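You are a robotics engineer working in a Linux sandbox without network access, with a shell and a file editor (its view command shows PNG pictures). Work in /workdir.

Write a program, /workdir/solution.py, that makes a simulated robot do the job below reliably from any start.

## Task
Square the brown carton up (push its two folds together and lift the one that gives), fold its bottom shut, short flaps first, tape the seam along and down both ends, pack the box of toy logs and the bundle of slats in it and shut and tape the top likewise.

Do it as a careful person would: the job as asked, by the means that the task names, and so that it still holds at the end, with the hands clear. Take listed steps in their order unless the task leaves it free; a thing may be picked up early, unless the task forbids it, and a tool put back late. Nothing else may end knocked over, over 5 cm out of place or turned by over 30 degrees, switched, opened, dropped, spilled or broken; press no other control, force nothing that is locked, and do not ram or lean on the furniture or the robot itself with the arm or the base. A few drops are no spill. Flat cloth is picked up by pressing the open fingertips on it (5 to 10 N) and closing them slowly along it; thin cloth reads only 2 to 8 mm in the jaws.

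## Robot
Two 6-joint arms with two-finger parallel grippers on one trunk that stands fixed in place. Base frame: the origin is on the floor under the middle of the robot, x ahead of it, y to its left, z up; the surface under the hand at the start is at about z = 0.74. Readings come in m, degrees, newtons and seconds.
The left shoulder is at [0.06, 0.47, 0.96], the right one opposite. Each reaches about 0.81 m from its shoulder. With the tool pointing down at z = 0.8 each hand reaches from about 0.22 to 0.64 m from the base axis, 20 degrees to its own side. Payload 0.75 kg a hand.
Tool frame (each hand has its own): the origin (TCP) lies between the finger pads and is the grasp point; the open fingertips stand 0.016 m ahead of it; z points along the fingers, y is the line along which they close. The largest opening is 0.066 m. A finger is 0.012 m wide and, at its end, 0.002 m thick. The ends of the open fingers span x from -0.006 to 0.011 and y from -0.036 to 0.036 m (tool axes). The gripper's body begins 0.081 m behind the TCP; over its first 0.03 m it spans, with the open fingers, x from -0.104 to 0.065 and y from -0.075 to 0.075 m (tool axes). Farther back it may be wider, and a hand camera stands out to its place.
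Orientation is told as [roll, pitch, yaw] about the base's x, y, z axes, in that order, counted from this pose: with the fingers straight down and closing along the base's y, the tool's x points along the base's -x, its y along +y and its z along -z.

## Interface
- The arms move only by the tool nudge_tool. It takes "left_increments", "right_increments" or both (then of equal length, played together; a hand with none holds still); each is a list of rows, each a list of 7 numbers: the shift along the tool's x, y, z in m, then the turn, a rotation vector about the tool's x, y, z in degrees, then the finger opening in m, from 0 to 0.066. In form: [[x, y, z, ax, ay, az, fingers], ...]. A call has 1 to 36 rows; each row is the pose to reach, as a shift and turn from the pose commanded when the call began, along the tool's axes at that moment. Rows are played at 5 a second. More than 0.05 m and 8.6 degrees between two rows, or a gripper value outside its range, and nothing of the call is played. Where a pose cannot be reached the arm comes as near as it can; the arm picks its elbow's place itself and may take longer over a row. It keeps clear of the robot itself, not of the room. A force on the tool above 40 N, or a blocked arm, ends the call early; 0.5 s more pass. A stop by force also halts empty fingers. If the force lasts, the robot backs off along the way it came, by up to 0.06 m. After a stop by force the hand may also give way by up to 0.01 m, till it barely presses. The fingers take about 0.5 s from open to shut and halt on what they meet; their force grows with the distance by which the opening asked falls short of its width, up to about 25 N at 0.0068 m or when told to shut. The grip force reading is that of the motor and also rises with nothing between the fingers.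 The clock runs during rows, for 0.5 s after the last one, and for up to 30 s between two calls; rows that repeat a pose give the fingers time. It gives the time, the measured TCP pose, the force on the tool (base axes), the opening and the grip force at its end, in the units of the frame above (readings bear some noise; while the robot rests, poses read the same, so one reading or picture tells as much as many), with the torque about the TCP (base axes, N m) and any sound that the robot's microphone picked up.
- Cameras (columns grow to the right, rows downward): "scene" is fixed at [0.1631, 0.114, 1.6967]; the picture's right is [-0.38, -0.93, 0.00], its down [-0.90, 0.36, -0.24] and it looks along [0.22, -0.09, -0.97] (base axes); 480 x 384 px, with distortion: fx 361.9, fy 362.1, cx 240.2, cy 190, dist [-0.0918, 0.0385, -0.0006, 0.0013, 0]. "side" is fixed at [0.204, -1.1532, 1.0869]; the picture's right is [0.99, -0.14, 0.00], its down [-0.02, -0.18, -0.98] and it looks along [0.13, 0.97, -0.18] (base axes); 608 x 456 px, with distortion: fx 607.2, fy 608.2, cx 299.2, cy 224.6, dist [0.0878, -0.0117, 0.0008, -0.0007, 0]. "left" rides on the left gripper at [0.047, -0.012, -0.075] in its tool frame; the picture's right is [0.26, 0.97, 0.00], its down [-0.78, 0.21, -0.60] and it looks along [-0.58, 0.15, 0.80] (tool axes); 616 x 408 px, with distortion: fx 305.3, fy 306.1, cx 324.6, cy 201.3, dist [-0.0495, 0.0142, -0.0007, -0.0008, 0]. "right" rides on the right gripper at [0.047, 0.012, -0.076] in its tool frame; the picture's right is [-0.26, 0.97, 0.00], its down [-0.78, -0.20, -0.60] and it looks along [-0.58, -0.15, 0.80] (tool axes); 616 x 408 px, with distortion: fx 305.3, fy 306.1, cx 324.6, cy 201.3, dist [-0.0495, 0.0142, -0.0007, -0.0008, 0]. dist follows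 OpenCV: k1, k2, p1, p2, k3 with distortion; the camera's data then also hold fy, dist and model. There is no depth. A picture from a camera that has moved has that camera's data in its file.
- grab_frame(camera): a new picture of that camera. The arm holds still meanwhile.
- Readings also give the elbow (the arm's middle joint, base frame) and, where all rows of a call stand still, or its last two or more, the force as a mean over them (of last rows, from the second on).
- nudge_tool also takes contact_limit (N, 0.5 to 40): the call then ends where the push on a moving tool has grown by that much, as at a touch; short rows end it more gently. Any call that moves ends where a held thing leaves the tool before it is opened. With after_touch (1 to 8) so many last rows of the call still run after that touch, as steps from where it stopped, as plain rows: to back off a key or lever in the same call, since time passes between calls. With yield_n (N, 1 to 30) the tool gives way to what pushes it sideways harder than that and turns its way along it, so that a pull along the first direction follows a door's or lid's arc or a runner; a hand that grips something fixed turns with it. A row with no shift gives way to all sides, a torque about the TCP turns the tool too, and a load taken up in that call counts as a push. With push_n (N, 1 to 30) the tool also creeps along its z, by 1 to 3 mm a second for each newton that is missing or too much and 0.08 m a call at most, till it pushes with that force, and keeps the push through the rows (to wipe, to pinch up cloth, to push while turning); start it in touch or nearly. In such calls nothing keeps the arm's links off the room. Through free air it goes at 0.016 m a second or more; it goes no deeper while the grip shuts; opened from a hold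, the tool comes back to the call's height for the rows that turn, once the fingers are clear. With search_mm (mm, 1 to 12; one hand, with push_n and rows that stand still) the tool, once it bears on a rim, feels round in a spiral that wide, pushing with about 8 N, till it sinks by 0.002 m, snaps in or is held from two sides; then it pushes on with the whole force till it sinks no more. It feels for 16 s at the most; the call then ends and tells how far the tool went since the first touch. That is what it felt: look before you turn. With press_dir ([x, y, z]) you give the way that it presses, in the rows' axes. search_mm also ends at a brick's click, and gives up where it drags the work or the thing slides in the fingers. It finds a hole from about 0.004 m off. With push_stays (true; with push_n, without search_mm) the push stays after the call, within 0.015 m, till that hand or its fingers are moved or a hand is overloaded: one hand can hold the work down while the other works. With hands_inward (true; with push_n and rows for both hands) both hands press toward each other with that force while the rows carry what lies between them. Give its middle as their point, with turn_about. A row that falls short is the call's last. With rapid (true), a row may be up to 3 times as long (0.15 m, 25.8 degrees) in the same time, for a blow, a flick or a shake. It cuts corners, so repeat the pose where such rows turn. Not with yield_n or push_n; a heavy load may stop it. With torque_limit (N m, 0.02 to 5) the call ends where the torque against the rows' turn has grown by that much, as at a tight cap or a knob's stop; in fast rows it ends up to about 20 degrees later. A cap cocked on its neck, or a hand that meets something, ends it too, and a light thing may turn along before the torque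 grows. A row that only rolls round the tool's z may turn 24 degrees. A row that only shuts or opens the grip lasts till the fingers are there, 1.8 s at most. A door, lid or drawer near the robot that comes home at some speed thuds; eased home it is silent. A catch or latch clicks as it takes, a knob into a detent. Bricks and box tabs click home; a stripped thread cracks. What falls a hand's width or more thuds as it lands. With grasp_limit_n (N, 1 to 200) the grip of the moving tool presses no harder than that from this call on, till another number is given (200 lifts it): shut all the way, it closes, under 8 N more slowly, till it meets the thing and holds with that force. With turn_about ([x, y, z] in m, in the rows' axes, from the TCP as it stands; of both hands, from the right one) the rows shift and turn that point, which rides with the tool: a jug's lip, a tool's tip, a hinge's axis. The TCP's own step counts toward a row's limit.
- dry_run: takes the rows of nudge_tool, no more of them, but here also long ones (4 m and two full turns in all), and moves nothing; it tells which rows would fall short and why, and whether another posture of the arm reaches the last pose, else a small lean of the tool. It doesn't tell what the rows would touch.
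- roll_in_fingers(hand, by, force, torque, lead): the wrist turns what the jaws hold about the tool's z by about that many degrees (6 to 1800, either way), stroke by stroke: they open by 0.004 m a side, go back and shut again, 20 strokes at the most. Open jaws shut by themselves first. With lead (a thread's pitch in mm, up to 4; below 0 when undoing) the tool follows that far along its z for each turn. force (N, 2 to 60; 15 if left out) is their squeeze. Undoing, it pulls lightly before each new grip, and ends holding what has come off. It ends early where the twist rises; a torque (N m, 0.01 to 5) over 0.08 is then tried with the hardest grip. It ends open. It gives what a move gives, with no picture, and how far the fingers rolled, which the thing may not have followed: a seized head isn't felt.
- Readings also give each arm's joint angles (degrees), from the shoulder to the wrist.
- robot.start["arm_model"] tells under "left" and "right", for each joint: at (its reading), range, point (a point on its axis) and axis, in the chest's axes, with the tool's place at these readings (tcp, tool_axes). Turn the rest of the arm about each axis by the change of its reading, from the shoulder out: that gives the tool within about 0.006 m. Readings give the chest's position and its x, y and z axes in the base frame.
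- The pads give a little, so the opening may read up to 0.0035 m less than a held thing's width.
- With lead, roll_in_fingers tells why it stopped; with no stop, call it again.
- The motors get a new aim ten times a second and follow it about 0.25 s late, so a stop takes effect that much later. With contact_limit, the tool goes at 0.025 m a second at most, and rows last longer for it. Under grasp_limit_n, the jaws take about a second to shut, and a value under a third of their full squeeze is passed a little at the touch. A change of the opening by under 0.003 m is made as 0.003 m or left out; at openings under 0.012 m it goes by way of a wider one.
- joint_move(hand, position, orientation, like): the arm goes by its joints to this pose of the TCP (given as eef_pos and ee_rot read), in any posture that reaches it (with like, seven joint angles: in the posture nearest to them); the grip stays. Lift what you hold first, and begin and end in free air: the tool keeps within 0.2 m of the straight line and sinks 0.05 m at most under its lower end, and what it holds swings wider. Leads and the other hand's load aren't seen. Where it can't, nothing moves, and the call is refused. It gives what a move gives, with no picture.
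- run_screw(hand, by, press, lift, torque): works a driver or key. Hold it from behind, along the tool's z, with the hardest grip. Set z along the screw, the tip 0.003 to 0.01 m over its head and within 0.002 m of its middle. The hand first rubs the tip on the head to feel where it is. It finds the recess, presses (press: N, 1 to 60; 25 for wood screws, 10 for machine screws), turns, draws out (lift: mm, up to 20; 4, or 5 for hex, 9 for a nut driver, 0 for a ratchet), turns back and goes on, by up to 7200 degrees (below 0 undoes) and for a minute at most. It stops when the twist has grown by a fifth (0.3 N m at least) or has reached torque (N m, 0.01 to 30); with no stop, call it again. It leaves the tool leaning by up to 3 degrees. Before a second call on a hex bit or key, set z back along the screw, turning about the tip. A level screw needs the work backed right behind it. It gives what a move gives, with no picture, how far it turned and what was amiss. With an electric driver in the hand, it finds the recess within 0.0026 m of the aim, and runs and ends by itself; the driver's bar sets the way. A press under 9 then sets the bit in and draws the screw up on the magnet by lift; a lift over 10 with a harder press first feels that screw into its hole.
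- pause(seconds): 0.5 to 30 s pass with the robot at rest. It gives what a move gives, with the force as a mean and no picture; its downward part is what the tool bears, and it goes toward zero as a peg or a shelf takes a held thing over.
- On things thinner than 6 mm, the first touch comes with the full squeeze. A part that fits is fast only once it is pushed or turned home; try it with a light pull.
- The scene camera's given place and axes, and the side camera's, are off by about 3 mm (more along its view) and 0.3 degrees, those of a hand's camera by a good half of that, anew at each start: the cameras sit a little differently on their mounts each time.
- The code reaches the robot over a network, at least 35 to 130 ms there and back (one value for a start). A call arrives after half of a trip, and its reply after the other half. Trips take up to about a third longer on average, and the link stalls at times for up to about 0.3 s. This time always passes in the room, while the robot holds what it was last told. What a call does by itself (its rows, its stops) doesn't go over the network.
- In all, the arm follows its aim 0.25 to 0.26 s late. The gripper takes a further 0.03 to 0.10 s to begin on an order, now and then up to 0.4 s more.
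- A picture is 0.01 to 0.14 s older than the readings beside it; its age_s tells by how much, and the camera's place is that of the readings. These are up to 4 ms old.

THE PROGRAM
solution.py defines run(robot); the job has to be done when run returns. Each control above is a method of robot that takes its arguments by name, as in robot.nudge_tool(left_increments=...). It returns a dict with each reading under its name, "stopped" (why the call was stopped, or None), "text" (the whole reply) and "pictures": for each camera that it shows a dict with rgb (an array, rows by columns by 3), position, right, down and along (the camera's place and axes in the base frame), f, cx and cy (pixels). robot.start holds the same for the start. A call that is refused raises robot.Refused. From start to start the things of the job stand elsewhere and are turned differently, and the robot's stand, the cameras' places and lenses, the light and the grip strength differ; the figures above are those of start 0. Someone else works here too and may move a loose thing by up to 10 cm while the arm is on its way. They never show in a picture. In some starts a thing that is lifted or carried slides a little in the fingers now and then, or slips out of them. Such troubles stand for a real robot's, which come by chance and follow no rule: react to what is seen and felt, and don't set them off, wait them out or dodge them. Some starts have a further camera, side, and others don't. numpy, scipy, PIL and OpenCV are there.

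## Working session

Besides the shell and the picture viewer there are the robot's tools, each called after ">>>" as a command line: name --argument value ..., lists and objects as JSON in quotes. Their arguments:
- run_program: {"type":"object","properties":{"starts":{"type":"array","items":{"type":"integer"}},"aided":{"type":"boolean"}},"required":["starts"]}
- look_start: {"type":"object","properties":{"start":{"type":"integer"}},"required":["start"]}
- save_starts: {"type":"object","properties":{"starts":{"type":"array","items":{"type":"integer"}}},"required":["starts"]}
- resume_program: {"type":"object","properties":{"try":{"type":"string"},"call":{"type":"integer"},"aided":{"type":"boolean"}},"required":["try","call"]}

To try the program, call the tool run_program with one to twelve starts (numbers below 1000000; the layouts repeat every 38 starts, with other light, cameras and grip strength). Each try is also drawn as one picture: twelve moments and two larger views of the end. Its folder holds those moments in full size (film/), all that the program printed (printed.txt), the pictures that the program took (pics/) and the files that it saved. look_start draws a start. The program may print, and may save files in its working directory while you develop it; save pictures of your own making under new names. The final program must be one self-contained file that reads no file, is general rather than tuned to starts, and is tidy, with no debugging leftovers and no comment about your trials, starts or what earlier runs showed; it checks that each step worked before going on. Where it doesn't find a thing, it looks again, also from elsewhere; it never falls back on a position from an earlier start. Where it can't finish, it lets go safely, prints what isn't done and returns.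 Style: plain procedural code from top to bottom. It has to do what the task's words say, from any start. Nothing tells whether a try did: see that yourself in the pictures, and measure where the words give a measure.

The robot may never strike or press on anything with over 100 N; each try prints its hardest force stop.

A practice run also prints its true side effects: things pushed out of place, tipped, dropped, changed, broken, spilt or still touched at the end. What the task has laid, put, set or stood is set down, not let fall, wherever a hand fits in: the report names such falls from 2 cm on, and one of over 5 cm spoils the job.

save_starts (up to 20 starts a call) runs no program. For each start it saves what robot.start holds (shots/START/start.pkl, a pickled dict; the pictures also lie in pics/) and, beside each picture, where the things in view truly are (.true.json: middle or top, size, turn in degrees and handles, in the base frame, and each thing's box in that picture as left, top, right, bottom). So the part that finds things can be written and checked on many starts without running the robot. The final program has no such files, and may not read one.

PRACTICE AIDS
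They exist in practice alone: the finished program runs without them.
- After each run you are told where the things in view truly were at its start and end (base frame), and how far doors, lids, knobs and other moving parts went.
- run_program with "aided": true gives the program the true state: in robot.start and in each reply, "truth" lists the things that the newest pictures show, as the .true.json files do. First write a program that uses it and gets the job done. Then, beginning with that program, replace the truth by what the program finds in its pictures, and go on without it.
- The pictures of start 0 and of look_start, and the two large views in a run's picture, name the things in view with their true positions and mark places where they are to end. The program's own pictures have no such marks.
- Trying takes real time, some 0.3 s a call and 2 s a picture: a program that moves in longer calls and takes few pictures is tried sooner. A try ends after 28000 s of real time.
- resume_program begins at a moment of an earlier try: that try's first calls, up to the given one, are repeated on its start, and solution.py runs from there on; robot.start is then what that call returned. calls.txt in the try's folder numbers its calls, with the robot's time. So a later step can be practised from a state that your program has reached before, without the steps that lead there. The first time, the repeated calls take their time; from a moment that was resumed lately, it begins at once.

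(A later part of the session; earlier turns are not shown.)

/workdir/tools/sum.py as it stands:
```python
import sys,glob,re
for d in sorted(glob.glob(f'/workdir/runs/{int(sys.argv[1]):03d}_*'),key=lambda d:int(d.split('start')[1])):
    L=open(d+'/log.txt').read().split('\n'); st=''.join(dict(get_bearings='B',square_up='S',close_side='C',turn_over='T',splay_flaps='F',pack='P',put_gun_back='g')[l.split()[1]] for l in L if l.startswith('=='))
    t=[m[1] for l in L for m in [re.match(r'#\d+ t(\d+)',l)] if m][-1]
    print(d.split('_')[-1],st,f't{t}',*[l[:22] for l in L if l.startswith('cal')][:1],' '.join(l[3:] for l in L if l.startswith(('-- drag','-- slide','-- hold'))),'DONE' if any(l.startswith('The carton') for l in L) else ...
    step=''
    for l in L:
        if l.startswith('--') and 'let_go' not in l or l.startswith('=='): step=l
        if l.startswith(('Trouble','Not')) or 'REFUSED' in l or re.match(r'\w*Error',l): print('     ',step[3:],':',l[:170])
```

>>> run_program --starts '[9,10,15,18,32,1,2,3,6,8,11,12]' --aided true

```text
start 9: the program ran to its end; ended at 397 s after 244 calls; force stops 0; side effects: none; picture: runs/097_start9/film.png
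truly, at the start (base frame, m): brown carton middle [0.47, -0.034, 0.742], turned -83.0 degrees; box of toy logs middle [0.404, 0.237, 0.761], turned 0.0 degrees; brown carton inside top [0.431, -0.039, 0.813], turned -83.0 degrees; bundle of slats middle [0.434, 0.17, 0.755], turned 3.0 degrees; brown carton back bottom flap middle [0.406, -0.183, 0.751], turned to 0.0 degrees (shut 90.0, open 0.0); brown carton front bottom flap middle [0.389, -0.044, 0.742], turned to 0.0 degrees (shut 90.0, open 0.0); brown carton right bottom flap middle [0.415, -0.217, 0.744], turned to -0.0 degrees (shut 90.0, open 0.0); brown carton left bottom flap middle [0.389, -0.009, 0.748], turned to 0.0 degrees (shut 90.0, open 0.0); brown carton back wall middle [0.487, -0.173, 0.751], turned to 178.0 degrees (shut 90.0, open 0.0); brown carton left wall middle [0.466, 0.001, 0.748], turned to 2.0 degrees (shut 90.0, open 0.0); brown carton back top flap middle [0.568, -0.163, 0.751], turned to 0.0 degrees (shut 90.0, open 0.0); red tape gun middle [0.435, -0.359, 0.769], turned -8.0 degrees; brown carton front top flap middle [0.551, -0.024, 0.742], turned to 0.0 degrees (shut 90.0, open 0.0); brown carton left top flap middle [0.542, 0.01, 0.748], turned to 0.0 degrees (shut 90.0, open 0.0); carton leaflet middle [0.715, -0.038, 0.873], turned -84.0 degrees
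truly, at the end (base frame, m): box of toy logs middle [0.404, 0.237, 0.761], turned 0.0 degrees; brown carton inside top [0.444, -0.073, 0.813], turned -81.0 degrees; bundle of slats middle [0.434, 0.17, 0.755], turned 3.0 degrees; brown carton left wall middle [0.478, -0.032, 0.748], turned to 2.0 degrees (shut 90.0, open 0.0); brown carton back wall middle [0.505, -0.205, 0.751], turned to 178.0 degrees (shut 90.0, open 0.0); brown carton left top flap middle [0.555, -0.02, 0.748], turned to 0.1 degrees (shut 90.0, open 0.0); brown carton left bottom flap middle [0.402, -0.044, 0.748], turned to 0.1 degrees (shut 90.0, open 0.0); brown carton back bottom flap middle [0.425, -0.218, 0.75], turned to 0.2 degrees (shut 90.0, open 0.0); brown carton right bottom flap middle [0.434, -0.252, 0.744], turned to -0.0 degrees (shut 90.0, open 0.0); brown carton back top flap middle [0.586, -0.192, 0.75], turned to 0.2 degrees (shut 90.0, open 0.0); brown carton front top flap middle [0.564, -0.054, 0.742], turned to 0.1 degrees (shut 90.0, open 0.0); brown carton front bottom flap middle [0.403, -0.079, 0.742], turned to 0.1 degrees (shut 90.0, open 0.0); red tape gun middle [0.423, -0.4, 0.769], turned -12.0 degrees; carton leaflet middle [0.715, -0.038, 0.873], turned -84.0 degrees
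truly, parts that move: brown carton back bottom flap turns from 90 (shut) to 0 (open) degrees: 0 at the start, 0 to 0.2 on the way, 0.2 at the end; brown carton front bottom flap turns from 90 (shut) to 0 (open) degrees: 0 at the start, 0 to 0.1 on the way, 0.1 at the end; brown carton right bottom flap turns from 90 (shut) to 0 (open) degrees: -0 at the start, -0.1 to -0 on the way, -0 at the end; brown carton left bottom flap turns from 90 (shut) to 0 (open) degrees: 0 at the start, 0 to 0.1 on the way, 0.1 at the end; brown carton back wall turns from 90 (shut) to 0 (open) degrees: 178 at the start, 178 to 178 on the way, 178 at the end; brown carton left wall turns from 90 (shut) to 0 (open) degrees: 2 at the start, 2 to 2 on the way, 2 at the end; brown carton back top flap turns from 90 (shut) to 0 (open) degrees: 0 at the start, 0 to 0.2 on the way, 0.2 at the end; brown carton front top flap turns from 90 (shut) to 0 (open) degrees: 0 at the start, 0 to 0.1 on the way, 0.1 at the end

start 10: the program ran to its end; ended at 221 s after 160 calls; force stops 0; side effects: none; picture: runs/097_start10/film.png
truly, at the start (base frame, m): brown carton middle [0.487, -0.06, 0.742], turned -90.0 degrees; box of toy logs middle [0.408, 0.164, 0.761], turned -151.0 degrees; brown carton inside top [0.447, -0.06, 0.813], turned -90.0 degrees; bundle of slats middle [0.603, 0.158, 0.755], turned 6.0 degrees; brown carton front bottom flap middle [0.406, -0.06, 0.742], turned to 0.0 degrees (shut 90.0, open 0.0); brown carton left bottom flap middle [0.41, -0.025, 0.748], turned to 0.0 degrees (shut 90.0, open 0.0); brown carton back bottom flap middle [0.406, -0.2, 0.751], turned to 0.0 degrees (shut 90.0, open 0.0); brown carton left wall middle [0.487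, -0.025, 0.748], turned to 2.0 degrees (shut 90.0, open 0.0); brown carton right bottom flap middle [0.41, -0.235, 0.744], turned to -0.0 degrees (shut 90.0, open 0.0); brown carton back wall middle [0.487, -0.2, 0.751], turned to 178.0 degrees (shut 90.0, open 0.0); brown carton right wall middle [0.487, -0.235, 0.744], turned to 2.0 degrees (shut 90.0, open 0.0); brown carton left top flap middle [0.564, -0.025, 0.748], turned to 0.0 degrees (shut 90.0, open 0.0); brown carton front top flap middle [0.568, -0.06, 0.742], turned to 0.0 degrees (shut 90.0, open 0.0); brown carton back top flap middle [0.568, -0.2, 0.751], turned to 0.0 degrees (shut 90.0, open 0.0); brown carton right top flap middle [0.565, -0.235, 0.744], turned to -0.0 degrees (shut 90.0, open 0.0)
truly, at the end (base frame, m): brown carton middle [0.369, -0.156, 0.856], turned -18.0 degrees; box of toy logs middle [0.408, 0.164, 0.761], turned -151.0 degrees; brown carton inside top [0.392, -0.088, 0.896], turned -18.0 degrees; bundle of slats middle [0.603, 0.158, 0.755], turned 6.0 degrees; brown carton front bottom flap middle [0.369, -0.156, 0.938], turned to 0.5 degrees (shut 90.0, open 0.0); brown carton right bottom flap middle [0.517, -0.136, 0.934], turned to -0.0 degrees (shut 90.0, open 0.0); red tape gun middle [0.505, -0.415, 0.769], turned 0.0 degrees; brown carton right wall middle [0.518, -0.136, 0.856], turned to 66.4 degrees (shut 90.0, open 0.0); brown carton back bottom flap middle [0.464, -0.048, 0.938], turned to 0.0 degrees (shut 90.0, open 0.0); brown carton left bottom flap middle [0.315, -0.068, 0.934], turned to 0.0 degrees (shut 90.0, open 0.0)
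truly, parts that move: brown carton front bottom flap turns from 90 (shut) to 0 (open) degrees: 0 at the start, 0 to 0.6 on the way, 0.5 at the end; brown carton left bottom flap turns from 90 (shut) to 0 (open) degrees: 0 at the start, 0 to 0 on the way, 0 at the end; brown carton back bottom flap turns from 90 (shut) to 0 (open) degrees: 0 at the start, 0 to 0 on the way, 0 at the end; brown carton left wall turns from 90 (shut) to 0 (open) degrees: 2 at the start, 2 to 135.1 on the way, 66.4 at the end; brown carton right bottom flap turns from 90 (shut) to 0 (open) degrees: -0 at the start, -0 to -0 on the way, -0 at the end; brown carton back wall turns from 90 (shut) to 0 (open) degrees: 178 at the start, 45 to 178 on the way, 113.6 at the end; brown carton right wall turns from 90 (shut) to 0 (open) degrees: 2 at the start, 2 to 135.1 on the way, 66.4 at the end; brown carton left top flap turns from 90 (shut) to 0 (open) degrees: 0 at the start, -1.4 to 0 on the way, -1.4 at the end

start 15: the program ran to its end; ended at 738 s after 367 calls; force stops 0; side effects: none; picture: runs/097_start15/film.png
truly, at the start (base frame, m): brown carton middle [0.37, 0.005, 0.742], turned -63.0 degrees; box of toy logs middle [0.375, 0.195, 0.761], turned 173.0 degrees; brown carton inside top [0.334, -0.013, 0.813], turned -63.0 degrees; bundle of slats middle [0.575, 0.217, 0.755], turned 176.0 degrees; brown carton left bottom flap middle [0.285, 0.001, 0.748], turned to 0.0 degrees (shut 90.0, open 0.0); brown carton front bottom flap middle [0.297, -0.032, 0.742], turned to 0.0 degrees (shut 90.0, open 0.0); brown carton left wall middle [0.354, 0.036, 0.748], turned to 2.0 degrees (shut 90.0, open 0.0); brown carton back bottom flap middle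 [0.361, -0.157, 0.751], turned to 0.0 degrees (shut 90.0, open 0.0); brown carton back wall middle [0.433, -0.12, 0.751], turned to 178.0 degrees (shut 90.0, open 0.0); brown carton left top flap middle [0.423, 0.071, 0.748], turned to 0.0 degrees (shut 90.0, open 0.0); brown carton front top flap middle [0.442, 0.042, 0.742], turned to 0.0 degrees (shut 90.0, open 0.0); brown carton back top flap middle [0.506, -0.083, 0.751], turned to 0.0 degrees (shut 90.0, open 0.0); carton leaflet middle [0.685, -0.037, 0.873], turned -85.0 degrees
truly, at the end (base frame, m): brown carton middle [0.411, -0.093, 0.787], turned -46.0 degrees; box of toy logs middle [0.368, -0.155, 0.768], turned 134.0 degrees; brown carton inside top [0.359, -0.143, 0.748], turned -46.0 degrees; bundle of slats middle [0.368, -0.156, 0.804], turned 135.0 degrees; red tape gun middle [0.436, -0.4, 0.769], turned -8.0 degrees; brown carton right top flap middle [0.408, -0.191, 0.829], turned to 89.9 degrees (shut 90.0, open 0.0); brown carton right wall middle [0.432, -0.218, 0.787], turned to 92.2 degrees (shut 90.0, open 0.0); brown carton back top flap middle [0.33, -0.165, 0.833], turned to 89.9 degrees (shut 90.0, open 0.0); brown carton front top flap middle [0.385, -0.118, 0.833], turned to 90.2 degrees (shut 90.0, open 0.0); brown carton back wall middle [0.304, -0.189, 0.787], turned to 87.8 degrees (shut 90.0, open 0.0)
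truly, parts that move: brown carton left bottom flap turns from 90 (shut) to 0 (open) degrees: 0 at the start, 0 to 126 on the way, 89.7 at the end; brown carton front bottom flap turns from 90 (shut) to 0 (open) degrees: 0 at the start, 0 to 90.4 on the way, 90 at the end; brown carton left wall turns from 90 (shut) to 0 (open) degrees: 2 at the start, 2 to 135 on the way, 92.2 at the end; brown carton back bottom flap turns from 90 (shut) to 0 (open) degrees: 0 at the start, 0 to 90.4 on the way, 90 at the end; brown carton back wall turns from 90 (shut) to 0 (open) degrees: 178 at the start, 45 to 178 on the way, 87.8 at the end; brown carton left top flap turns from 90 (shut) to 0 (open) degrees: 0 at the start, 0 to 96.9 on the way, 89.9 at the end; brown carton front top flap turns from 90 (shut) to 0 (open) degrees: 0 at the start, -36.2 to 90.3 on the way, 90.2 at the end; brown carton back top flap turns from 90 (shut) to 0 (open) degrees: 0 at the start, -41 to 90.4 on the way, 89.9 at the end

start 18: the program ran to its end; ended at 804 s after 420 calls; force stops 0; side effects: none; picture: runs/097_start18/film.png
truly, at the start (base frame, m): brown carton middle [0.428, -0.045, 0.742], turned -117.0 degrees; box of toy logs middle [0.351, 0.155, 0.761], turned -19.0 degrees; brown carton inside top [0.392, -0.027, 0.813], turned -117.0 degrees; bundle of slats middle [0.51, 0.15, 0.755], turned -150.0 degrees; brown carton left bottom flap middle [0.374, 0.021, 0.748], turned to 0.0 degrees (shut 90.0, open 0.0); brown carton front bottom flap middle [0.355, -0.008, 0.742], turned to 0.0 degrees (shut 90.0, open 0.0); brown carton back bottom flap middle [0.292, -0.133, 0.751], turned to 0.0 degrees (shut 90.0, open 0.0); brown carton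 right bottom flap middle [0.28, -0.167, 0.744], turned to -0.0 degrees (shut 90.0, open 0.0); brown carton left wall middle [0.444, -0.014, 0.748], turned to 2.0 degrees (shut 90.0, open 0.0); brown carton back wall middle [0.365, -0.17, 0.751], turned to 178.0 degrees (shut 90.0, open 0.0); brown carton back top flap middle [0.438, -0.206, 0.751], turned to 0.0 degrees (shut 90.0, open 0.0); brown carton left top flap middle [0.513, -0.048, 0.748], turned to 0.0 degrees (shut 90.0, open 0.0); brown carton front top flap middle [0.5, -0.081, 0.742], turned to 0.0 degrees (shut 90.0, open 0.0)
truly, at the end (base frame, m): brown carton middle [0.403, -0.086, 0.787], turned -45.0 degrees; box of toy logs middle [0.362, -0.147, 0.768], turned -44.0 degrees; brown carton inside top [0.353, -0.137, 0.748], turned -45.0 degrees; bundle of slats middle [0.362, -0.148, 0.804], turned 136.0 degrees; brown carton right top flap middle [0.402, -0.184, 0.829], turned to 89.9 degrees (shut 90.0, open 0.0); red tape gun middle [0.439, -0.439, 0.769], turned -5.0 degrees; brown carton right wall middle [0.427, -0.21, 0.787], turned to 92.3 degrees (shut 90.0, open 0.0); brown carton back top flap middle [0.323, -0.159, 0.833], turned to 89.9 degrees (shut 90.0, open 0.0); brown carton front top flap middle [0.378, -0.112, 0.833], turned to 90.2 degrees (shut 90.0, open 0.0); brown carton back wall middle [0.298, -0.184, 0.787], turned to 87.7 degrees (shut 90.0, open 0.0)
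truly, parts that move: brown carton left bottom flap turns from 90 (shut) to 0 (open) degrees: 0 at the start, 0 to 125.6 on the way, 89.7 at the end; brown carton front bottom flap turns from 90 (shut) to 0 (open) degrees: 0 at the start, 0 to 90.4 on the way, 90 at the end; brown carton back bottom flap turns from 90 (shut) to 0 (open) degrees: 0 at the start, 0 to 90.3 on the way, 90 at the end; brown carton right bottom flap turns from 90 (shut) to 0 (open) degrees: -0 at the start, -0 to 119.3 on the way, 89.7 at the end; brown carton left wall turns from 90 (shut) to 0 (open) degrees: 2 at the start, 2 to 135 on the way, 92.3 at the end; brown carton back wall turns from 90 (shut) to 0 (open) degrees: 178 at the start, 45 to 178 on the way, 87.7 at the end; brown carton back top flap turns from 90 (shut) to 0 (open) degrees: 0 at the start, -39.8 to 90.4 on the way, 89.9 at the end; brown carton left top flap turns from 90 (shut) to 0 (open) degrees: 0 at the start, 0 to 96.9 on the way, 89.9 at the end

start 32: the program ran to its end; ended at 554 s after 335 calls; force stops 0; side effects: none; picture: runs/097_start32/film.png
truly, at the start (base frame, m): box of toy logs middle [0.397, 0.136, 0.761], turned 109.0 degrees; brown carton inside top [0.447, -0.077, 0.813], turned -92.0 degrees; bundle of slats middle [0.575, 0.123, 0.755], turned -20.0 degrees; packing scale tare button middle [0.385, 0.741, 0.899], slid to -0.0 (shut 0.0, open 0.002); packing scale middle [0.33, 0.827, 0.889], turned 0.0 degrees; notepad middle [0.1, 0.827, 0.884], turned 2.0 degrees; brown carton back bottom flap middle [0.4, -0.216, 0.751], turned to 0.0 degrees (shut 90.0, open 0.0); brown carton front bottom flap middle [0.405, -0.076, 0.742], turned to 0.0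 degrees (shut 90.0, open 0.0); brown carton left bottom flap middle [0.41, -0.041, 0.748], turned to 0.0 degrees (shut 90.0, open 0.0); brown carton right bottom flap middle [0.403, -0.251, 0.744], turned to -0.0 degrees (shut 90.0, open 0.0); brown carton back wall middle [0.482, -0.218, 0.751], turned to 178.0 degrees (shut 90.0, open 0.0); brown carton left wall middle [0.487, -0.043, 0.748], turned to 2.0 degrees (shut 90.0, open 0.0); brown carton right wall middle [0.481, -0.254, 0.744], turned to 2.0 degrees (shut 90.0, open 0.0); brown carton back top flap middle [0.563, -0.221, 0.751], turned to 0.0 degrees (shut 90.0, open 0.0); right finishing bench drawer middle [0.079, 0.814, 0.759], slid to 0.0 (shut 0.0, open 0.385); brown carton front top flap middle [0.568, -0.081, 0.742], turned to 0.0 degrees (shut 90.0, open 0.0)
truly, at the end (base frame, m): brown carton middle [0.363, -0.187, 0.856], turned -53.0 degrees; box of toy logs middle [0.397, 0.136, 0.761], turned 109.0 degrees; brown carton inside top [0.42, -0.143, 0.896], turned -53.0 degrees; bundle of slats middle [0.575, 0.123, 0.755], turned -20.0 degrees; brown carton left bottom flap middle [0.377, -0.084, 0.898], turned to 90.0 degrees (shut 90.0, open 0.0); brown carton front bottom flap middle [0.392, -0.165, 0.902], turned to 90.3 degrees (shut 90.0, open 0.0); brown carton back bottom flap middle [0.446, -0.117, 0.902], turned to 90.3 degrees (shut 90.0, open 0.0); brown carton left wall middle [0.354, -0.056, 0.856], turned to 92.0 degrees (shut 90.0, open 0.0); brown carton right bottom flap middle [0.461, -0.199, 0.898], turned to 90.0 degrees (shut 90.0, open 0.0); brown carton back wall middle [0.474, -0.096, 0.856], turned to 88.0 degrees (shut 90.0, open 0.0); brown carton right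 wall middle [0.484, -0.226, 0.856], turned to 92.0 degrees (shut 90.0, open 0.0); brown carton left top flap middle [0.354, -0.056, 0.779], turned to -0.0 degrees (shut 90.0, open 0.0); brown carton front top flap middle [0.364, -0.186, 0.775], turned to 0.9 degrees (shut 90.0, open 0.0); brown carton back top flap middle [0.474, -0.096, 0.775], turned to 1.3 degrees (shut 90.0, open 0.0); brown carton right top flap middle [0.483, -0.226, 0.779], turned to 0.0 degrees (shut 90.0, open 0.0); red tape gun middle [0.562, -0.42, 0.769], turned -5.0 degrees
truly, parts that move: packing scale tare button slides from 0 (shut) to 2 (open) mm: -0 at the start, -0 to -0 on the way, -0 at the end; brown carton back bottom flap turns from 90 (shut) to 0 (open) degrees: 0 at the start, 0 to 90.4 on the way, 90.3 at the end; brown carton front bottom flap turns from 90 (shut) to 0 (open) degrees: 0 at the start, 0 to 90.4 on the way, 90.3 at the end; brown carton left bottom flap turns from 90 (shut) to 0 (open) degrees: 0 at the start, 0 to 125.7 on the way, 90 at the end; brown carton right bottom flap turns from 90 (shut) to 0 (open) degrees: -0 at the start, -0 to 121.7 on the way, 90 at the end; brown carton back wall turns from 90 (shut) to 0 (open) degrees: 178 at the start, 45 to 178 on the way, 88 at the end; brown carton left wall turns from 90 (shut) to 0 (open) degrees: 2 at the start, 2 to 135.1 on the way, 92 at the end; brown carton right wall turns from 90 (shut) to 0 (open) degrees: 2 at the start, 2 to 135.1 on the way, 92 at the end

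start 1: the program ran to its end; ended at 863 s after 428 calls; force stops 0; side effects: none; picture: runs/097_start1/film.png
truly, at the start (base frame, m): brown carton middle [0.351, -0.058, 0.742], turned -84.0 degrees; box of toy logs middle [0.373, 0.138, 0.761], turned -25.0 degrees; brown carton inside top [0.311, -0.062, 0.813], turned -84.0 degrees; bundle of slats middle [0.55, 0.123, 0.755], turned -3.0 degrees; brown carton back bottom flap middle [0.285, -0.206, 0.751], turned to 0.0 degrees (shut 90.0, open 0.0); brown carton back wall middle [0.366, -0.197, 0.751], turned to 178.0 degrees (shut 90.0, open 0.0); brown carton right bottom flap middle [0.293, -0.24, 0.744], turned to -0.0 degrees (shut 90.0, open 0.0); brown carton right wall middle [0.37, -0.232, 0.744], turned to 2.0 degrees (shut 90.0, open 0.0); brown carton back top flap middle [0.447, -0.188, 0.751], turned to 0.0 degrees (shut 90.0, open 0.0); brown carton front bottom flap middle [0.27, -0.067, 0.742], turned to 0.0 degrees (shut 90.0, open 0.0); brown carton left bottom flap middle [0.27, -0.032, 0.748], turned to 0.0 degrees (shut 90.0, open 0.0); brown carton right top flap middle [0.447, -0.224, 0.744], turned to -0.0 degrees (shut 90.0, open 0.0); brown carton left wall middle [0.347, -0.023, 0.748], turned to 2.0 degrees (shut 90.0, open 0.0); brown carton front top flap middle [0.432, -0.049, 0.742], turned to 0.0 degrees (shut 90.0, open 0.0); brown carton left top flap middle [0.424, -0.015, 0.748], turned to 0.0 degrees (shut 90.0, open 0.0); carton leaflet middle [0.702, -0.135, 0.873], turned -85.0 degrees
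truly, at the end (base frame, m): brown carton middle [0.405, -0.08, 0.787], turned -44.0 degrees; box of toy logs middle [0.364, -0.141, 0.768], turned -44.0 degrees; brown carton inside top [0.355, -0.132, 0.748], turned -44.0 degrees; bundle of slats middle [0.363, -0.143, 0.804], turned -43.0 degrees; brown carton right top flap middle [0.406, -0.178, 0.829], turned to 89.9 degrees (shut 90.0, open 0.0); red tape gun middle [0.512, -0.45, 0.769], turned 4.0 degrees; brown carton right wall middle [0.43, -0.204, 0.787], turned to 92.4 degrees (shut 90.0, open 0.0); brown carton back top flap middle [0.326, -0.154, 0.833], turned to 89.9 degrees (shut 90.0, open 0.0); brown carton front top flap middle [0.38, -0.106, 0.833], turned to 90.3 degrees (shut 90.0, open 0.0); brown carton back wall middle [0.301, -0.18, 0.787], turned to 87.6 degrees (shut 90.0, open 0.0)
truly, parts that move: brown carton back bottom flap turns from 90 (shut) to 0 (open) degrees: 0 at the start, 0 to 90.3 on the way, 90 at the end; brown carton back wall turns from 90 (shut) to 0 (open) degrees: 178 at the start, 45 to 178 on the way, 87.6 at the end; brown carton right bottom flap turns from 90 (shut) to 0 (open) degrees: -0 at the start, -0 to 118.9 on the way, 89.7 at the end; brown carton right wall turns from 90 (shut) to 0 (open) degrees: 2 at the start, 2 to 135.1 on the way, 92.4 at the end; brown carton back top flap turns from 90 (shut) to 0 (open) degrees: 0 at the start, -40.7 to 90.4 on the way, 89.9 at the end; brown carton front bottom flap turns from 90 (shut) to 0 (open) degrees: 0 at the start, 0 to 90.4 on the way, 90 at the end; brown carton left bottom flap turns from 90 (shut) to 0 (open) degrees: 0 at the start, 0 to 126 on the way, 89.7 at the end; brown carton right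 top flap turns from 90 (shut) to 0 (open) degrees: -0 at the start, -0 to 96.7 on the way, 89.9 at the end

start 2: the program ran to its end; ended at 841 s after 421 calls; force stops 5, the hardest at 40 N; side effects: none; picture: runs/097_start2/film.png
truly, at the start (base frame, m): brown carton middle [0.437, -0.01, 0.742], turned -90.0 degrees; box of toy logs middle [0.446, 0.238, 0.761], turned 2.0 degrees; brown carton inside top [0.397, -0.01, 0.813], turned -90.0 degrees; bundle of slats middle [0.542, 0.18, 0.755], turned 0.0 degrees; brown carton front bottom flap middle [0.356, -0.01, 0.742], turned to 0.0 degrees (shut 90.0, open 0.0); brown carton left bottom flap middle [0.36, 0.025, 0.748], turned to 0.0 degrees (shut 90.0, open 0.0); brown carton back bottom flap middle [0.356, -0.15, 0.751], turned to 0.0 degrees (shut 90.0, open 0.0); brown carton left wall middle [0.437, 0.025, 0.748], turned to 2.0 degrees (shut 90.0, open 0.0); brown carton back wall middle [0.437, -0.15, 0.751], turned to 178.0 degrees (shut 90.0, open 0.0); brown carton left top flap middle [0.514, 0.025, 0.748], turned to 0.0 degrees (shut 90.0, open 0.0); brown carton front top flap middle [0.518, -0.01, 0.742], turned to 0.0 degrees (shut 90.0, open 0.0); brown carton back top flap middle [0.518, -0.15, 0.751], turned to 0.0 degrees (shut 90.0, open 0.0); red tape gun middle [0.456, -0.364, 0.769], turned 0.0 degrees; carton leaflet middle [0.741, -0.08, 0.873], turned -90.0 degrees
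truly, at the end (base frame, m): brown carton middle [0.404, -0.084, 0.787], turned -44.0 degrees; box of toy logs middle [0.366, -0.149, 0.768], turned -45.0 degrees; brown carton inside top [0.354, -0.135, 0.748], turned -44.0 degrees; bundle of slats middle [0.363, -0.15, 0.804], turned -44.0 degrees; red tape gun middle [0.453, -0.376, 0.769], turned 2.0 degrees; brown carton right top flap middle [0.404, -0.182, 0.829], turned to 89.9 degrees (shut 90.0, open 0.0); brown carton right wall middle [0.428, -0.208, 0.787], turned to 92.2 degrees (shut 90.0, open 0.0); brown carton back top flap middle [0.325, -0.157, 0.833], turned to 90.0 degrees (shut 90.0, open 0.0); brown carton front top flap middle [0.379, -0.109, 0.833], turned to 90.2 degrees (shut 90.0, open 0.0); brown carton back wall middle [0.3, -0.182, 0.787], turned to 87.8 degrees (shut 90.0, open 0.0)
truly, parts that move: brown carton front bottom flap turns from 90 (shut) to 0 (open) degrees: 0 at the start, 0 to 90.4 on the way, 90 at the end; brown carton left bottom flap turns from 90 (shut) to 0 (open) degrees: 0 at the start, 0 to 125 on the way, 89.7 at the end; brown carton back bottom flap turns from 90 (shut) to 0 (open) degrees: 0 at the start, 0 to 90.3 on the way, 90 at the end; brown carton left wall turns from 90 (shut) to 0 (open) degrees: 2 at the start, 2 to 135.1 on the way, 92.2 at the end; brown carton back wall turns from 90 (shut) to 0 (open) degrees: 178 at the start, 45 to 178 on the way, 87.8 at the end; brown carton left top flap turns from 90 (shut) to 0 (open) degrees: 0 at the start, 0 to 96.8 on the way, 89.9 at the end; brown carton front top flap turns from 90 (shut) to 0 (open) degrees: 0 at the start, -33.9 to 90.3 on the way, 90.2 at the end; brown carton back top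 flap turns from 90 (shut) to 0 (open) degrees: 0 at the start, -39.4 to 90.4 on the way, 90 at the end

start 3: the program ran to its end; ended at 698 s after 353 calls; force stops 0; side effects: none; picture: runs/097_start3/film.png
truly, at the start (base frame, m): brown carton middle [0.437, -0.06, 0.742], turned -90.0 degrees; box of toy logs middle [0.33, 0.129, 0.761], turned 106.0 degrees; brown carton inside top [0.397, -0.06, 0.813], turned -90.0 degrees; bundle of slats middle [0.581, 0.163, 0.755], turned -160.0 degrees; brown carton front bottom flap middle [0.356, -0.06, 0.742], turned to 0.0 degrees (shut 90.0, open 0.0); brown carton back bottom flap middle [0.356, -0.2, 0.751], turned to 0.0 degrees (shut 90.0, open 0.0); brown carton left bottom flap middle [0.36, -0.025, 0.748], turned to 0.0 degrees (shut 90.0, open 0.0); brown carton right bottom flap middle [0.36, -0.235, 0.744], turned to -0.0 degrees (shut 90.0, open 0.0); brown carton left wall middle [0.437, -0.025, 0.748], turned to 2.0 degrees (shut 90.0, open 0.0); brown carton back wall middle [0.437, -0.2, 0.751], turned to 178.0 degrees (shut 90.0, open 0.0); brown carton right wall middle [0.437, -0.235, 0.744], turned to 2.0 degrees (shut 90.0, open 0.0); brown carton left top flap middle [0.514, -0.025, 0.748], turned to 0.0 degrees (shut 90.0, open 0.0); brown carton front top flap middle [0.518, -0.06, 0.742], turned to 0.0 degrees (shut 90.0, open 0.0); brown carton back top flap middle [0.518, -0.2, 0.751], turned to 0.0 degrees (shut 90.0, open 0.0)
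truly, at the end (base frame, m): brown carton middle [0.408, -0.09, 0.787], turned -44.0 degrees; box of toy logs middle [0.369, -0.154, 0.768], turned 135.0 degrees; brown carton inside top [0.358, -0.141, 0.748], turned -44.0 degrees; bundle of slats middle [0.367, -0.153, 0.804], turned 135.0 degrees; brown carton right top flap middle [0.408, -0.188, 0.829], turned to 89.9 degrees (shut 90.0, open 0.0); red tape gun middle [0.461, -0.433, 0.769], turned -6.0 degrees; brown carton right wall middle [0.432, -0.214, 0.787], turned to 92.2 degrees (shut 90.0, open 0.0); brown carton back top flap middle [0.329, -0.163, 0.833], turned to 89.9 degrees (shut 90.0, open 0.0); brown carton front top flap middle [0.383, -0.115, 0.833], turned to 90.2 degrees (shut 90.0, open 0.0); brown carton back wall middle [0.304, -0.188, 0.787], turned to 87.8 degrees (shut 90.0, open 0.0)
truly, parts that move: brown carton front bottom flap turns from 90 (shut) to 0 (open) degrees: 0 at the start, 0 to 90.4 on the way, 90 at the end; brown carton back bottom flap turns from 90 (shut) to 0 (open) degrees: 0 at the start, 0 to 90.3 on the way, 90 at the end; brown carton left bottom flap turns from 90 (shut) to 0 (open) degrees: 0 at the start, 0 to 125.6 on the way, 89.7 at the end; brown carton right bottom flap turns from 90 (shut) to 0 (open) degrees: -0 at the start, -0 to 117.3 on the way, 89.7 at the end; brown carton left wall turns from 90 (shut) to 0 (open) degrees: 2 at the start, 2 to 135 on the way, 92.2 at the end; brown carton back wall turns from 90 (shut) to 0 (open) degrees: 178 at the start, 45 to 178 on the way, 87.8 at the end; brown carton right wall turns from 90 (shut) to 0 (open) degrees: 2 at the start, 2 to 135 on the way, 92.2 at the end; brown carton left top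 flap turns from 90 (shut) to 0 (open) degrees: 0 at the start, 0 to 96.8 on the way, 89.9 at the end

start 6: the program ran to its end; ended at 863 s after 437 calls; force stops 0; side effects: none; picture: runs/097_start6/film.png
truly, at the start (base frame, m): brown carton middle [0.366, -0.028, 0.742], turned -83.0 degrees; box of toy logs middle [0.338, 0.179, 0.761], turned -152.0 degrees; brown carton inside top [0.327, -0.033, 0.813], turned -83.0 degrees; bundle of slats middle [0.58, 0.22, 0.755], turned -156.0 degrees; brown carton left wall middle [0.362, 0.007, 0.748], turned to 2.0 degrees (shut 90.0, open 0.0); brown carton front bottom flap middle [0.286, -0.038, 0.742], turned to 0.0 degrees (shut 90.0, open 0.0); brown carton left bottom flap middle [0.285, -0.003, 0.748], turned to 0.0 degrees (shut 90.0, open 0.0); brown carton back wall middle [0.384, -0.167, 0.751], turned to 178.0 degrees (shut 90.0, open 0.0); brown carton back bottom flap middle [0.303, -0.177, 0.751], turned to 0.0 degrees (shut 90.0, open 0.0); brown carton left top flap middle [0.439, 0.017, 0.748], turned to 0.0 degrees (shut 90.0, open 0.0); brown carton front top flap middle [0.447, -0.018, 0.742], turned to 0.0 degrees (shut 90.0, open 0.0); brown carton back top flap middle [0.465, -0.156, 0.751], turned to 0.0 degrees (shut 90.0, open 0.0); carton leaflet middle [0.616, -0.067, 0.873], turned -92.0 degrees; red tape gun middle [0.464, -0.397, 0.769], turned -1.0 degrees
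truly, at the end (base frame, m): brown carton middle [0.412, -0.085, 0.787], turned -48.0 degrees; box of toy logs middle [0.373, -0.15, 0.768], turned -49.0 degrees; bundle of slats middle [0.372, -0.15, 0.804], turned 131.0 degrees; brown carton right top flap middle [0.406, -0.186, 0.829], turned to 89.9 degrees (shut 90.0, open 0.0); red tape gun middle [0.463, -0.398, 0.769], turned 0.0 degrees; brown carton right wall middle [0.43, -0.212, 0.787], turned to 89.9 degrees (shut 90.0, open 0.0); brown carton back top flap middle [0.332, -0.157, 0.833], turned to 89.9 degrees (shut 90.0, open 0.0); brown carton front top flap middle [0.386, -0.108, 0.833], turned to 90.2 degrees (shut 90.0, open 0.0); brown carton back wall middle [0.305, -0.181, 0.787], turned to 90.1 degrees (shut 90.0, open 0.0)
truly, parts that move: brown carton left wall turns from 90 (shut) to 0 (open) degrees: 2 at the start, 2 to 135.1 on the way, 89.9 at the end; brown carton front bottom flap turns from 90 (shut) to 0 (open) degrees: 0 at the start, 0 to 90.4 on the way, 90 at the end; brown carton left bottom flap turns from 90 (shut) to 0 (open) degrees: 0 at the start, 0 to 125.4 on the way, 89.7 at the end; brown carton back wall turns from 90 (shut) to 0 (open) degrees: 178 at the start, 45 to 178 on the way, 90.1 at the end; brown carton back bottom flap turns from 90 (shut) to 0 (open) degrees: 0 at the start, 0 to 90.3 on the way, 90 at the end; brown carton left top flap turns from 90 (shut) to 0 (open) degrees: 0 at the start, 0 to 96.9 on the way, 89.9 at the end; brown carton front top flap turns from 90 (shut) to 0 (open) degrees: 0 at the start, -36.8 to 90.3 on the way, 90.2 at the end; brown carton back top flap turns from 90 (shut) to 0 (open) degrees: 0 at the start, -37.9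 to 90.4 on the way, 89.9 at the end

start 8: the program ran to its end; ended at 946 s after 476 calls; force stops 1, the hardest at 40 N; side effects: none; picture: runs/097_start8/film.png
truly, at the start (base frame, m): brown carton middle [0.39, -0.014, 0.742], turned -91.0 degrees; box of toy logs middle [0.619, 0.177, 0.761], turned 2.0 degrees; brown carton inside top [0.351, -0.013, 0.813], turned -91.0 degrees; bundle of slats middle [0.558, -0.003, 0.755], turned -79.0 degrees; brown carton back wall middle [0.387, -0.154, 0.751], turned to 178.0 degrees (shut 90.0, open 0.0); brown carton back top flap middle [0.468, -0.156, 0.751], turned to 0.0 degrees (shut 90.0, open 0.0); brown carton back bottom flap middle [0.306, -0.152, 0.751], turned to 0.0 degrees (shut 90.0, open 0.0); brown carton front top flap middle [0.472, -0.016, 0.742], turned to 0.0 degrees (shut 90.0, open 0.0); brown carton left wall middle [0.391, 0.021, 0.748], turned to 2.0 degrees (shut 90.0, open 0.0); brown carton front bottom flap middle [0.309, -0.012, 0.742], turned to 0.0 degrees (shut 90.0, open 0.0); brown carton left top flap middle [0.469, 0.019, 0.748], turned to 0.0 degrees (shut 90.0, open 0.0); brown carton left bottom flap middle [0.314, 0.023, 0.748], turned to 0.0 degrees (shut 90.0, open 0.0); red tape gun middle [0.456, -0.414, 0.769], turned 0.0 degrees; carton leaflet middle [0.741, -0.13, 0.873], turned -90.0 degrees
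truly, at the end (base frame, m): brown carton middle [0.407, -0.089, 0.787], turned -43.0 degrees; box of toy logs middle [0.369, -0.153, 0.768], turned -42.0 degrees; brown carton inside top [0.358, -0.141, 0.748], turned -43.0 degrees; bundle of slats middle [0.369, -0.152, 0.804], turned -42.0 degrees; brown carton right top flap middle [0.409, -0.187, 0.829], turned to 89.9 degrees (shut 90.0, open 0.0); red tape gun middle [0.449, -0.408, 0.769], turned 1.0 degrees; brown carton right wall middle [0.434, -0.212, 0.787], turned to 92.5 degrees (shut 90.0, open 0.0); brown carton back top flap middle [0.329, -0.164, 0.833], turned to 89.9 degrees (shut 90.0, open 0.0); brown carton front top flap middle [0.383, -0.115, 0.833], turned to 90.2 degrees (shut 90.0, open 0.0); brown carton back wall middle [0.304, -0.19, 0.787], turned to 87.5 degrees (shut 90.0, open 0.0)
truly, parts that move: brown carton back wall turns from 90 (shut) to 0 (open) degrees: 178 at the start, 45 to 178 on the way, 87.5 at the end; brown carton back top flap turns from 90 (shut) to 0 (open) degrees: 0 at the start, -40.1 to 90.4 on the way, 89.9 at the end; brown carton back bottom flap turns from 90 (shut) to 0 (open) degrees: 0 at the start, 0 to 90.3 on the way, 90 at the end; brown carton front top flap turns from 90 (shut) to 0 (open) degrees: 0 at the start, -39.7 to 90.4 on the way, 90.2 at the end; brown carton left wall turns from 90 (shut) to 0 (open) degrees: 2 at the start, 2 to 135.1 on the way, 92.5 at the end; brown carton front bottom flap turns from 90 (shut) to 0 (open) degrees: 0 at the start, 0 to 90.4 on the way, 90 at the end; brown carton left top flap turns from 90 (shut) to 0 (open) degrees: 0 at the start, 0 to 96.9 on the way, 89.8 at the end; brown carton left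 bottom flap turns from 90 (shut) to 0 (open) degrees: 0 at the start, 0 to 125.5 on the way, 89.7 at the end

start 11: the program ran to its end; ended at 810 s after 422 calls; force stops 0; side effects: none; picture: runs/097_start11/film.png
truly, at the start (base frame, m): box of toy logs middle [0.345, 0.126, 0.761], turned 167.0 degrees; brown carton inside top [0.336, -0.083, 0.813], turned -95.0 degrees; bundle of slats middle [0.512, 0.115, 0.755], turned -60.0 degrees; packing scale tare button middle [0.285, 0.741, 0.899], slid to -0.0 (shut 0.0, open 0.002); packing scale middle [0.23, 0.827, 0.889], turned 0.0 degrees; brown carton back wall middle [0.364, -0.225, 0.751], turned to 178.0 degrees (shut 90.0, open 0.0); brown carton back bottom flap middle [0.283, -0.219, 0.751], turned to 0.0 degrees (shut 90.0, open 0.0); brown carton right wall middle [0.361, -0.261, 0.744], turned to 2.0 degrees (shut 90.0, open 0.0); brown carton back top flap middle [0.445, -0.232, 0.751], turned to 0.0 degrees (shut 90.0, open 0.0); brown carton right bottom flap middle [0.284, -0.254, 0.744], turned to -0.0 degrees (shut 90.0, open 0.0); brown carton right top flap middle [0.438, -0.267, 0.744], turned to -0.0 degrees (shut 90.0, open 0.0); brown carton left wall middle [0.378, -0.051, 0.748], turned to 2.0 degrees (shut 90.0, open 0.0); brown carton front bottom flap middle [0.294, -0.079, 0.742], turned to 0.0 degrees (shut 90.0, open 0.0); brown carton front top flap middle [0.456, -0.093, 0.742], turned to 0.0 degrees (shut 90.0, open 0.0); brown carton left bottom flap middle [0.301, -0.045, 0.748], turned to 0.0 degrees (shut 90.0, open 0.0); brown carton left top flap middle [0.455, -0.057, 0.748], turned to 0.0 degrees (shut 90.0, open 0.0)
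truly, at the end (base frame, m): brown carton middle [0.403, -0.086, 0.787], turned -48.0 degrees; box of toy logs middle [0.359, -0.146, 0.768], turned 131.0 degrees; brown carton inside top [0.349, -0.134, 0.748], turned -48.0 degrees; bundle of slats middle [0.359, -0.146, 0.804], turned -49.0 degrees; brown carton right top flap middle [0.396, -0.187, 0.829], turned to 89.9 degrees (shut 90.0, open 0.0); red tape gun middle [0.455, -0.443, 0.769], turned -6.0 degrees; brown carton right wall middle [0.42, -0.214, 0.787], turned to 89.9 degrees (shut 90.0, open 0.0); brown carton back top flap middle [0.322, -0.158, 0.833], turned to 89.9 degrees (shut 90.0, open 0.0); brown carton front top flap middle [0.376, -0.11, 0.833], turned to 90.2 degrees (shut 90.0, open 0.0)
truly, parts that move: packing scale tare button slides from 0 (shut) to 2 (open) mm: -0 at the start, -0 to -0 on the way, -0 at the end; brown carton back wall turns from 90 (shut) to 0 (open) degrees: 178 at the start, 45 to 178 on the way, 90.1 at the end; brown carton back bottom flap turns from 90 (shut) to 0 (open) degrees: 0 at the start, 0 to 90.3 on the way, 90 at the end; brown carton right wall turns from 90 (shut) to 0 (open) degrees: 2 at the start, 2 to 135 on the way, 89.9 at the end; brown carton back top flap turns from 90 (shut) to 0 (open) degrees: 0 at the start, -38.5 to 90.4 on the way, 89.9 at the end; brown carton right bottom flap turns from 90 (shut) to 0 (open) degrees: -0 at the start, -0 to 114.8 on the way, 89.7 at the end; brown carton right top flap turns from 90 (shut) to 0 (open) degrees: -0 at the start, -0 to 96.7 on the way, 89.9 at the end; brown carton left wall turns from 90 (shut) to 0 (open) degrees: 2 at the start, 2 to 135 on the way, 89.9 at the end

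start 12: the program ran to its end; ended at 1135 s after 598 calls; force stops 2, the hardest at 40 N; side effects: none; picture: runs/097_start12/film.png
truly, at the start (base frame, m): brown carton middle [0.437, -0.06, 0.742], turned -90.0 degrees; box of toy logs middle [0.308, 0.143, 0.761], turned 113.0 degrees; brown carton inside top [0.397, -0.06, 0.813], turned -90.0 degrees; bundle of slats middle [0.601, 0.161, 0.755], turned -162.0 degrees; packing scale tare button middle [0.285, 0.741, 0.899], slid to -0.0 (shut 0.0, open 0.002); packing scale middle [0.23, 0.827, 0.889], turned 0.0 degrees; brown carton back bottom flap middle [0.356, -0.2, 0.751], turned to 0.0 degrees (shut 90.0, open 0.0); brown carton back wall middle [0.437, -0.2, 0.751], turned to 178.0 degrees (shut 90.0, open 0.0); brown carton front bottom flap middle [0.356, -0.06, 0.742], turned to 0.0 degrees (shut 90.0, open 0.0); brown carton left bottom flap middle [0.36, -0.025, 0.748], turned to 0.0 degrees (shut 90.0, open 0.0); brown carton left wall middle [0.437, -0.025, 0.748], turned to 2.0 degrees (shut 90.0, open 0.0); brown carton back top flap middle [0.518, -0.2, 0.751], turned to 0.0 degrees (shut 90.0, open 0.0); brown carton front top flap middle [0.518, -0.06, 0.742], turned to 0.0 degrees (shut 90.0, open 0.0); brown carton left top flap middle [0.514, -0.025, 0.748], turned to 0.0 degrees (shut 90.0, open 0.0); red tape gun middle [0.456, -0.414, 0.769], turned 0.0 degrees
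truly, at the end (base frame, m): brown carton middle [0.409, -0.083, 0.787], turned -44.0 degrees; box of toy logs middle [0.368, -0.146, 0.768], turned 136.0 degrees; brown carton inside top [0.359, -0.135, 0.748], turned -44.0 degrees; bundle of slats middle [0.365, -0.143, 0.804], turned 137.0 degrees; brown carton right top flap middle [0.409, -0.182, 0.829], turned to 89.9 degrees (shut 90.0, open 0.0); red tape gun middle [0.453, -0.44, 0.769], turned -9.0 degrees; brown carton right wall middle [0.433, -0.208, 0.787], turned to 92.1 degrees (shut 90.0, open 0.0); brown carton back top flap middle [0.33, -0.157, 0.833], turned to 89.9 degrees (shut 90.0, open 0.0); brown carton front top flap middle [0.384, -0.109, 0.833], turned to 90.3 degrees (shut 90.0, open 0.0); brown carton back wall middle [0.305, -0.182, 0.787], turned to 87.9 degrees (shut 90.0, open 0.0)
truly, parts that move: packing scale tare button slides from 0 (shut) to 2 (open) mm: -0 at the start, -0 to -0 on the way, -0 at the end; brown carton back bottom flap turns from 90 (shut) to 0 (open) degrees: 0 at the start, 0 to 90.4 on the way, 90 at the end; brown carton back wall turns from 90 (shut) to 0 (open) degrees: 178 at the start, 45 to 178 on the way, 87.9 at the end; brown carton front bottom flap turns from 90 (shut) to 0 (open) degrees: 0 at the start, 0 to 90.4 on the way, 90 at the end; brown carton left bottom flap turns from 90 (shut) to 0 (open) degrees: 0 at the start, 0 to 125.8 on the way, 89.7 at the end; brown carton left wall turns from 90 (shut) to 0 (open) degrees: 2 at the start, 2 to 135 on the way, 92.1 at the end; brown carton back top flap turns from 90 (shut) to 0 (open) degrees: 0 at the start, -41.5 to 90.4 on the way, 89.9 at the end; brown carton front top flap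 turns from 90 (shut) to 0 (open) degrees: 0 at the start, -37.4 to 90.3 on the way, 90.3 at the end
```

```bash
cd /workdir; python3 tools/sum.py 97 | uniq -c | cut -c1-210
```

```text
      1 start1 BSSSCCgTTFFPPPPCCCCg t863 cal 0.17 36 work [ 362 slide hold_flaps DONE
      1       carry : #52 REFUSED joint_move it found no way there; nothing moved
      1       tape_seam : Trouble: the roller finds no hold on the flaps
      1 start2 BSSSCCCCgTTFFPPPPCCCg t841 cal 0.15 36 work [ 362 hold_flaps slide DONE
      1       tape_seam : Trouble: stopped in row 2 (right hand): the force on the tool passed its limit at 40 N (the readings are from after the stop); the commanded pose is now the measured one
      1       tape_seam : Trouble while letting go: stopped in row 5 (right hand): the force on the tool passed its limit at 40 N (the readings are from after the stop); the commanded pose is now 
      1       tape_seam : Trouble while letting go: stopped in row 7 (right hand): the force on the tool passed its limit at 40 N (the readings are from after the stop); the commanded pose is now 
      1       lay_gun_down : Trouble while letting go: stopped in row 16 (left hand): the force on the tool passed its limit at 40 N (the readings are from after the stop); the commanded pose is now 
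      1       close_side 162 : Trouble: stopped in row 4 (left hand): the force on the tool passed its limit at 40 N (the readings are from after the stop); the commanded pose is now the measured one
      1       lay_gun_down : Trouble while letting go: stopped in row 8 (right hand): the arm was blocked (hand on the other arm); the commanded pose is now the measured one
      1 start3 BSSSCCgTTFFPPPPCCCg t697 cal 0.15 36 work [ 362 slide DONE
      1 start6 BSSSCCCCgTTFFPPPPPCCCg t863 cal 0.14 36 work [ 362 slide hold_flaps drag_goods slide DONE
      1       take_gun : Trouble with the tape gun: stopped in row 9 (right hand): the held thing left the tool; the commanded pose is now the measured one
      1       tape_seam : Trouble: the roller has got stuck
      1 start8 BSSSCCgTTFFPPPPPCCCCg t946 cal 0.15 36 work [ 362 drag_goods slide hold_flaps DONE
      1       lay_gun_down : Trouble: stopped in row 2 (right hand): the force on the tool passed its limit at 40 N (the readings are from after the stop); the commanded pose is now the measured one
      1 start9 BSSSSSSSSSSSS t397 cal 0.15 36 work [ 362 drag_flat drag_flat FAIL
      1       open_tube : Trouble: a fingertip has ridden over its fold
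      1       open_tube : Trouble: the fingertips don't find the table beside the folds
      1       open_tube : Trouble: a fingertip has slid off its fold
      1       open_tube : Trouble: the fingertips don't find the table beside the folds
      2       open_tube : Trouble: a fingertip has slid off its fold
      1       open_tube : Trouble: the fingertips don't find the table beside the folds
      1       open_tube : Trouble: a fingertip has slid off its fold
      1       open_tube : Trouble: the fingertips don't find the table beside the folds
      1       open_tube : Trouble: a fingertip has slid off its fold
      1       drag_flat : Not done: squaring the carton up, shutting and taping its bottom, putting the tape gun down, turning the carton over, spreading its top flaps, packing the toy logs, packi
      1 start10 BSSSCCCCCCCCCCCC t221 cal 0.15 36 work [ 390 slide slide slide slide slide slide slide slide slide slide slide slide FAIL
     11       slide : Trouble: the hands can't reach the ends of the carton
      1       slide : Not done: shutting and taping its bottom, putting the tape gun down, turning the carton over, spreading its top flaps, packing the toy logs, packing the slats, shutting a
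      1 start11 BSSSCCCCggTTFFPPPPCCCg t809 cal 0.14 36 work [ 362 slide hold_flaps slide DONE
      1       tape_seam : Trouble: the right hand can't take the tape gun along its way
      1       lay_gun_down : Trouble: stopped in row 13 (right hand): the held thing left the tool; the commanded pose is now the measured one
      1 start12 BSSSSSSSSCCCCgTTFFPPPPCCCg t1135 cal 0.14 36 work [ 362 drag_flat hold_flaps hold_flaps slide DONE
      4       open_tube : Trouble: a fingertip has ridden over its fold
      1       tape_seam : Trouble: stopped in row 2 (right hand): the force on the tool passed its limit at 40 N (the readings are from after the stop); the commanded pose is now the measured one
      1       tape_seam : Trouble while letting go: stopped in row 6 (right hand): the force on the tool passed its limit at 40 N (the readings are from after the stop); the commanded pose is now 
      1       lay_gun_down : Trouble while letting go: stopped in row 18 (right hand): the arm was blocked; the commanded pose is now the measured one
      1 start15 BSSSSCCgTTFFPPPPPCCCg t737 cal 0.17 36 work [ 362 drag_flat drag_goods slide DONE
      1 start18 BSSSSSSCCgTTFFPPPPCCCg t803 cal 0.15 36 work [ 362 drag_flat slide DONE
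      1       open_tube : Trouble: the fingertips don't find the table beside the folds
      1       open_tube : Trouble: a fingertip has slid off its fold
      1 start32 BSSSCCCCCCCCCCCC t554 cal 0.14 36 work [ 395 hold_flaps hold_flaps hold_flaps hold_flaps hold_flaps hold_flaps hold_flaps hold_flaps hold_flaps hold_flaps hold_flaps FAIL
     11       hold_flaps : Trouble: the long flaps aren't down
      1       hold_flaps : Not done: shutting and taping its bottom, putting the tape gun down, turning the carton over, spreading its top flaps, packing the toy logs, packing the slats, shutting a
```

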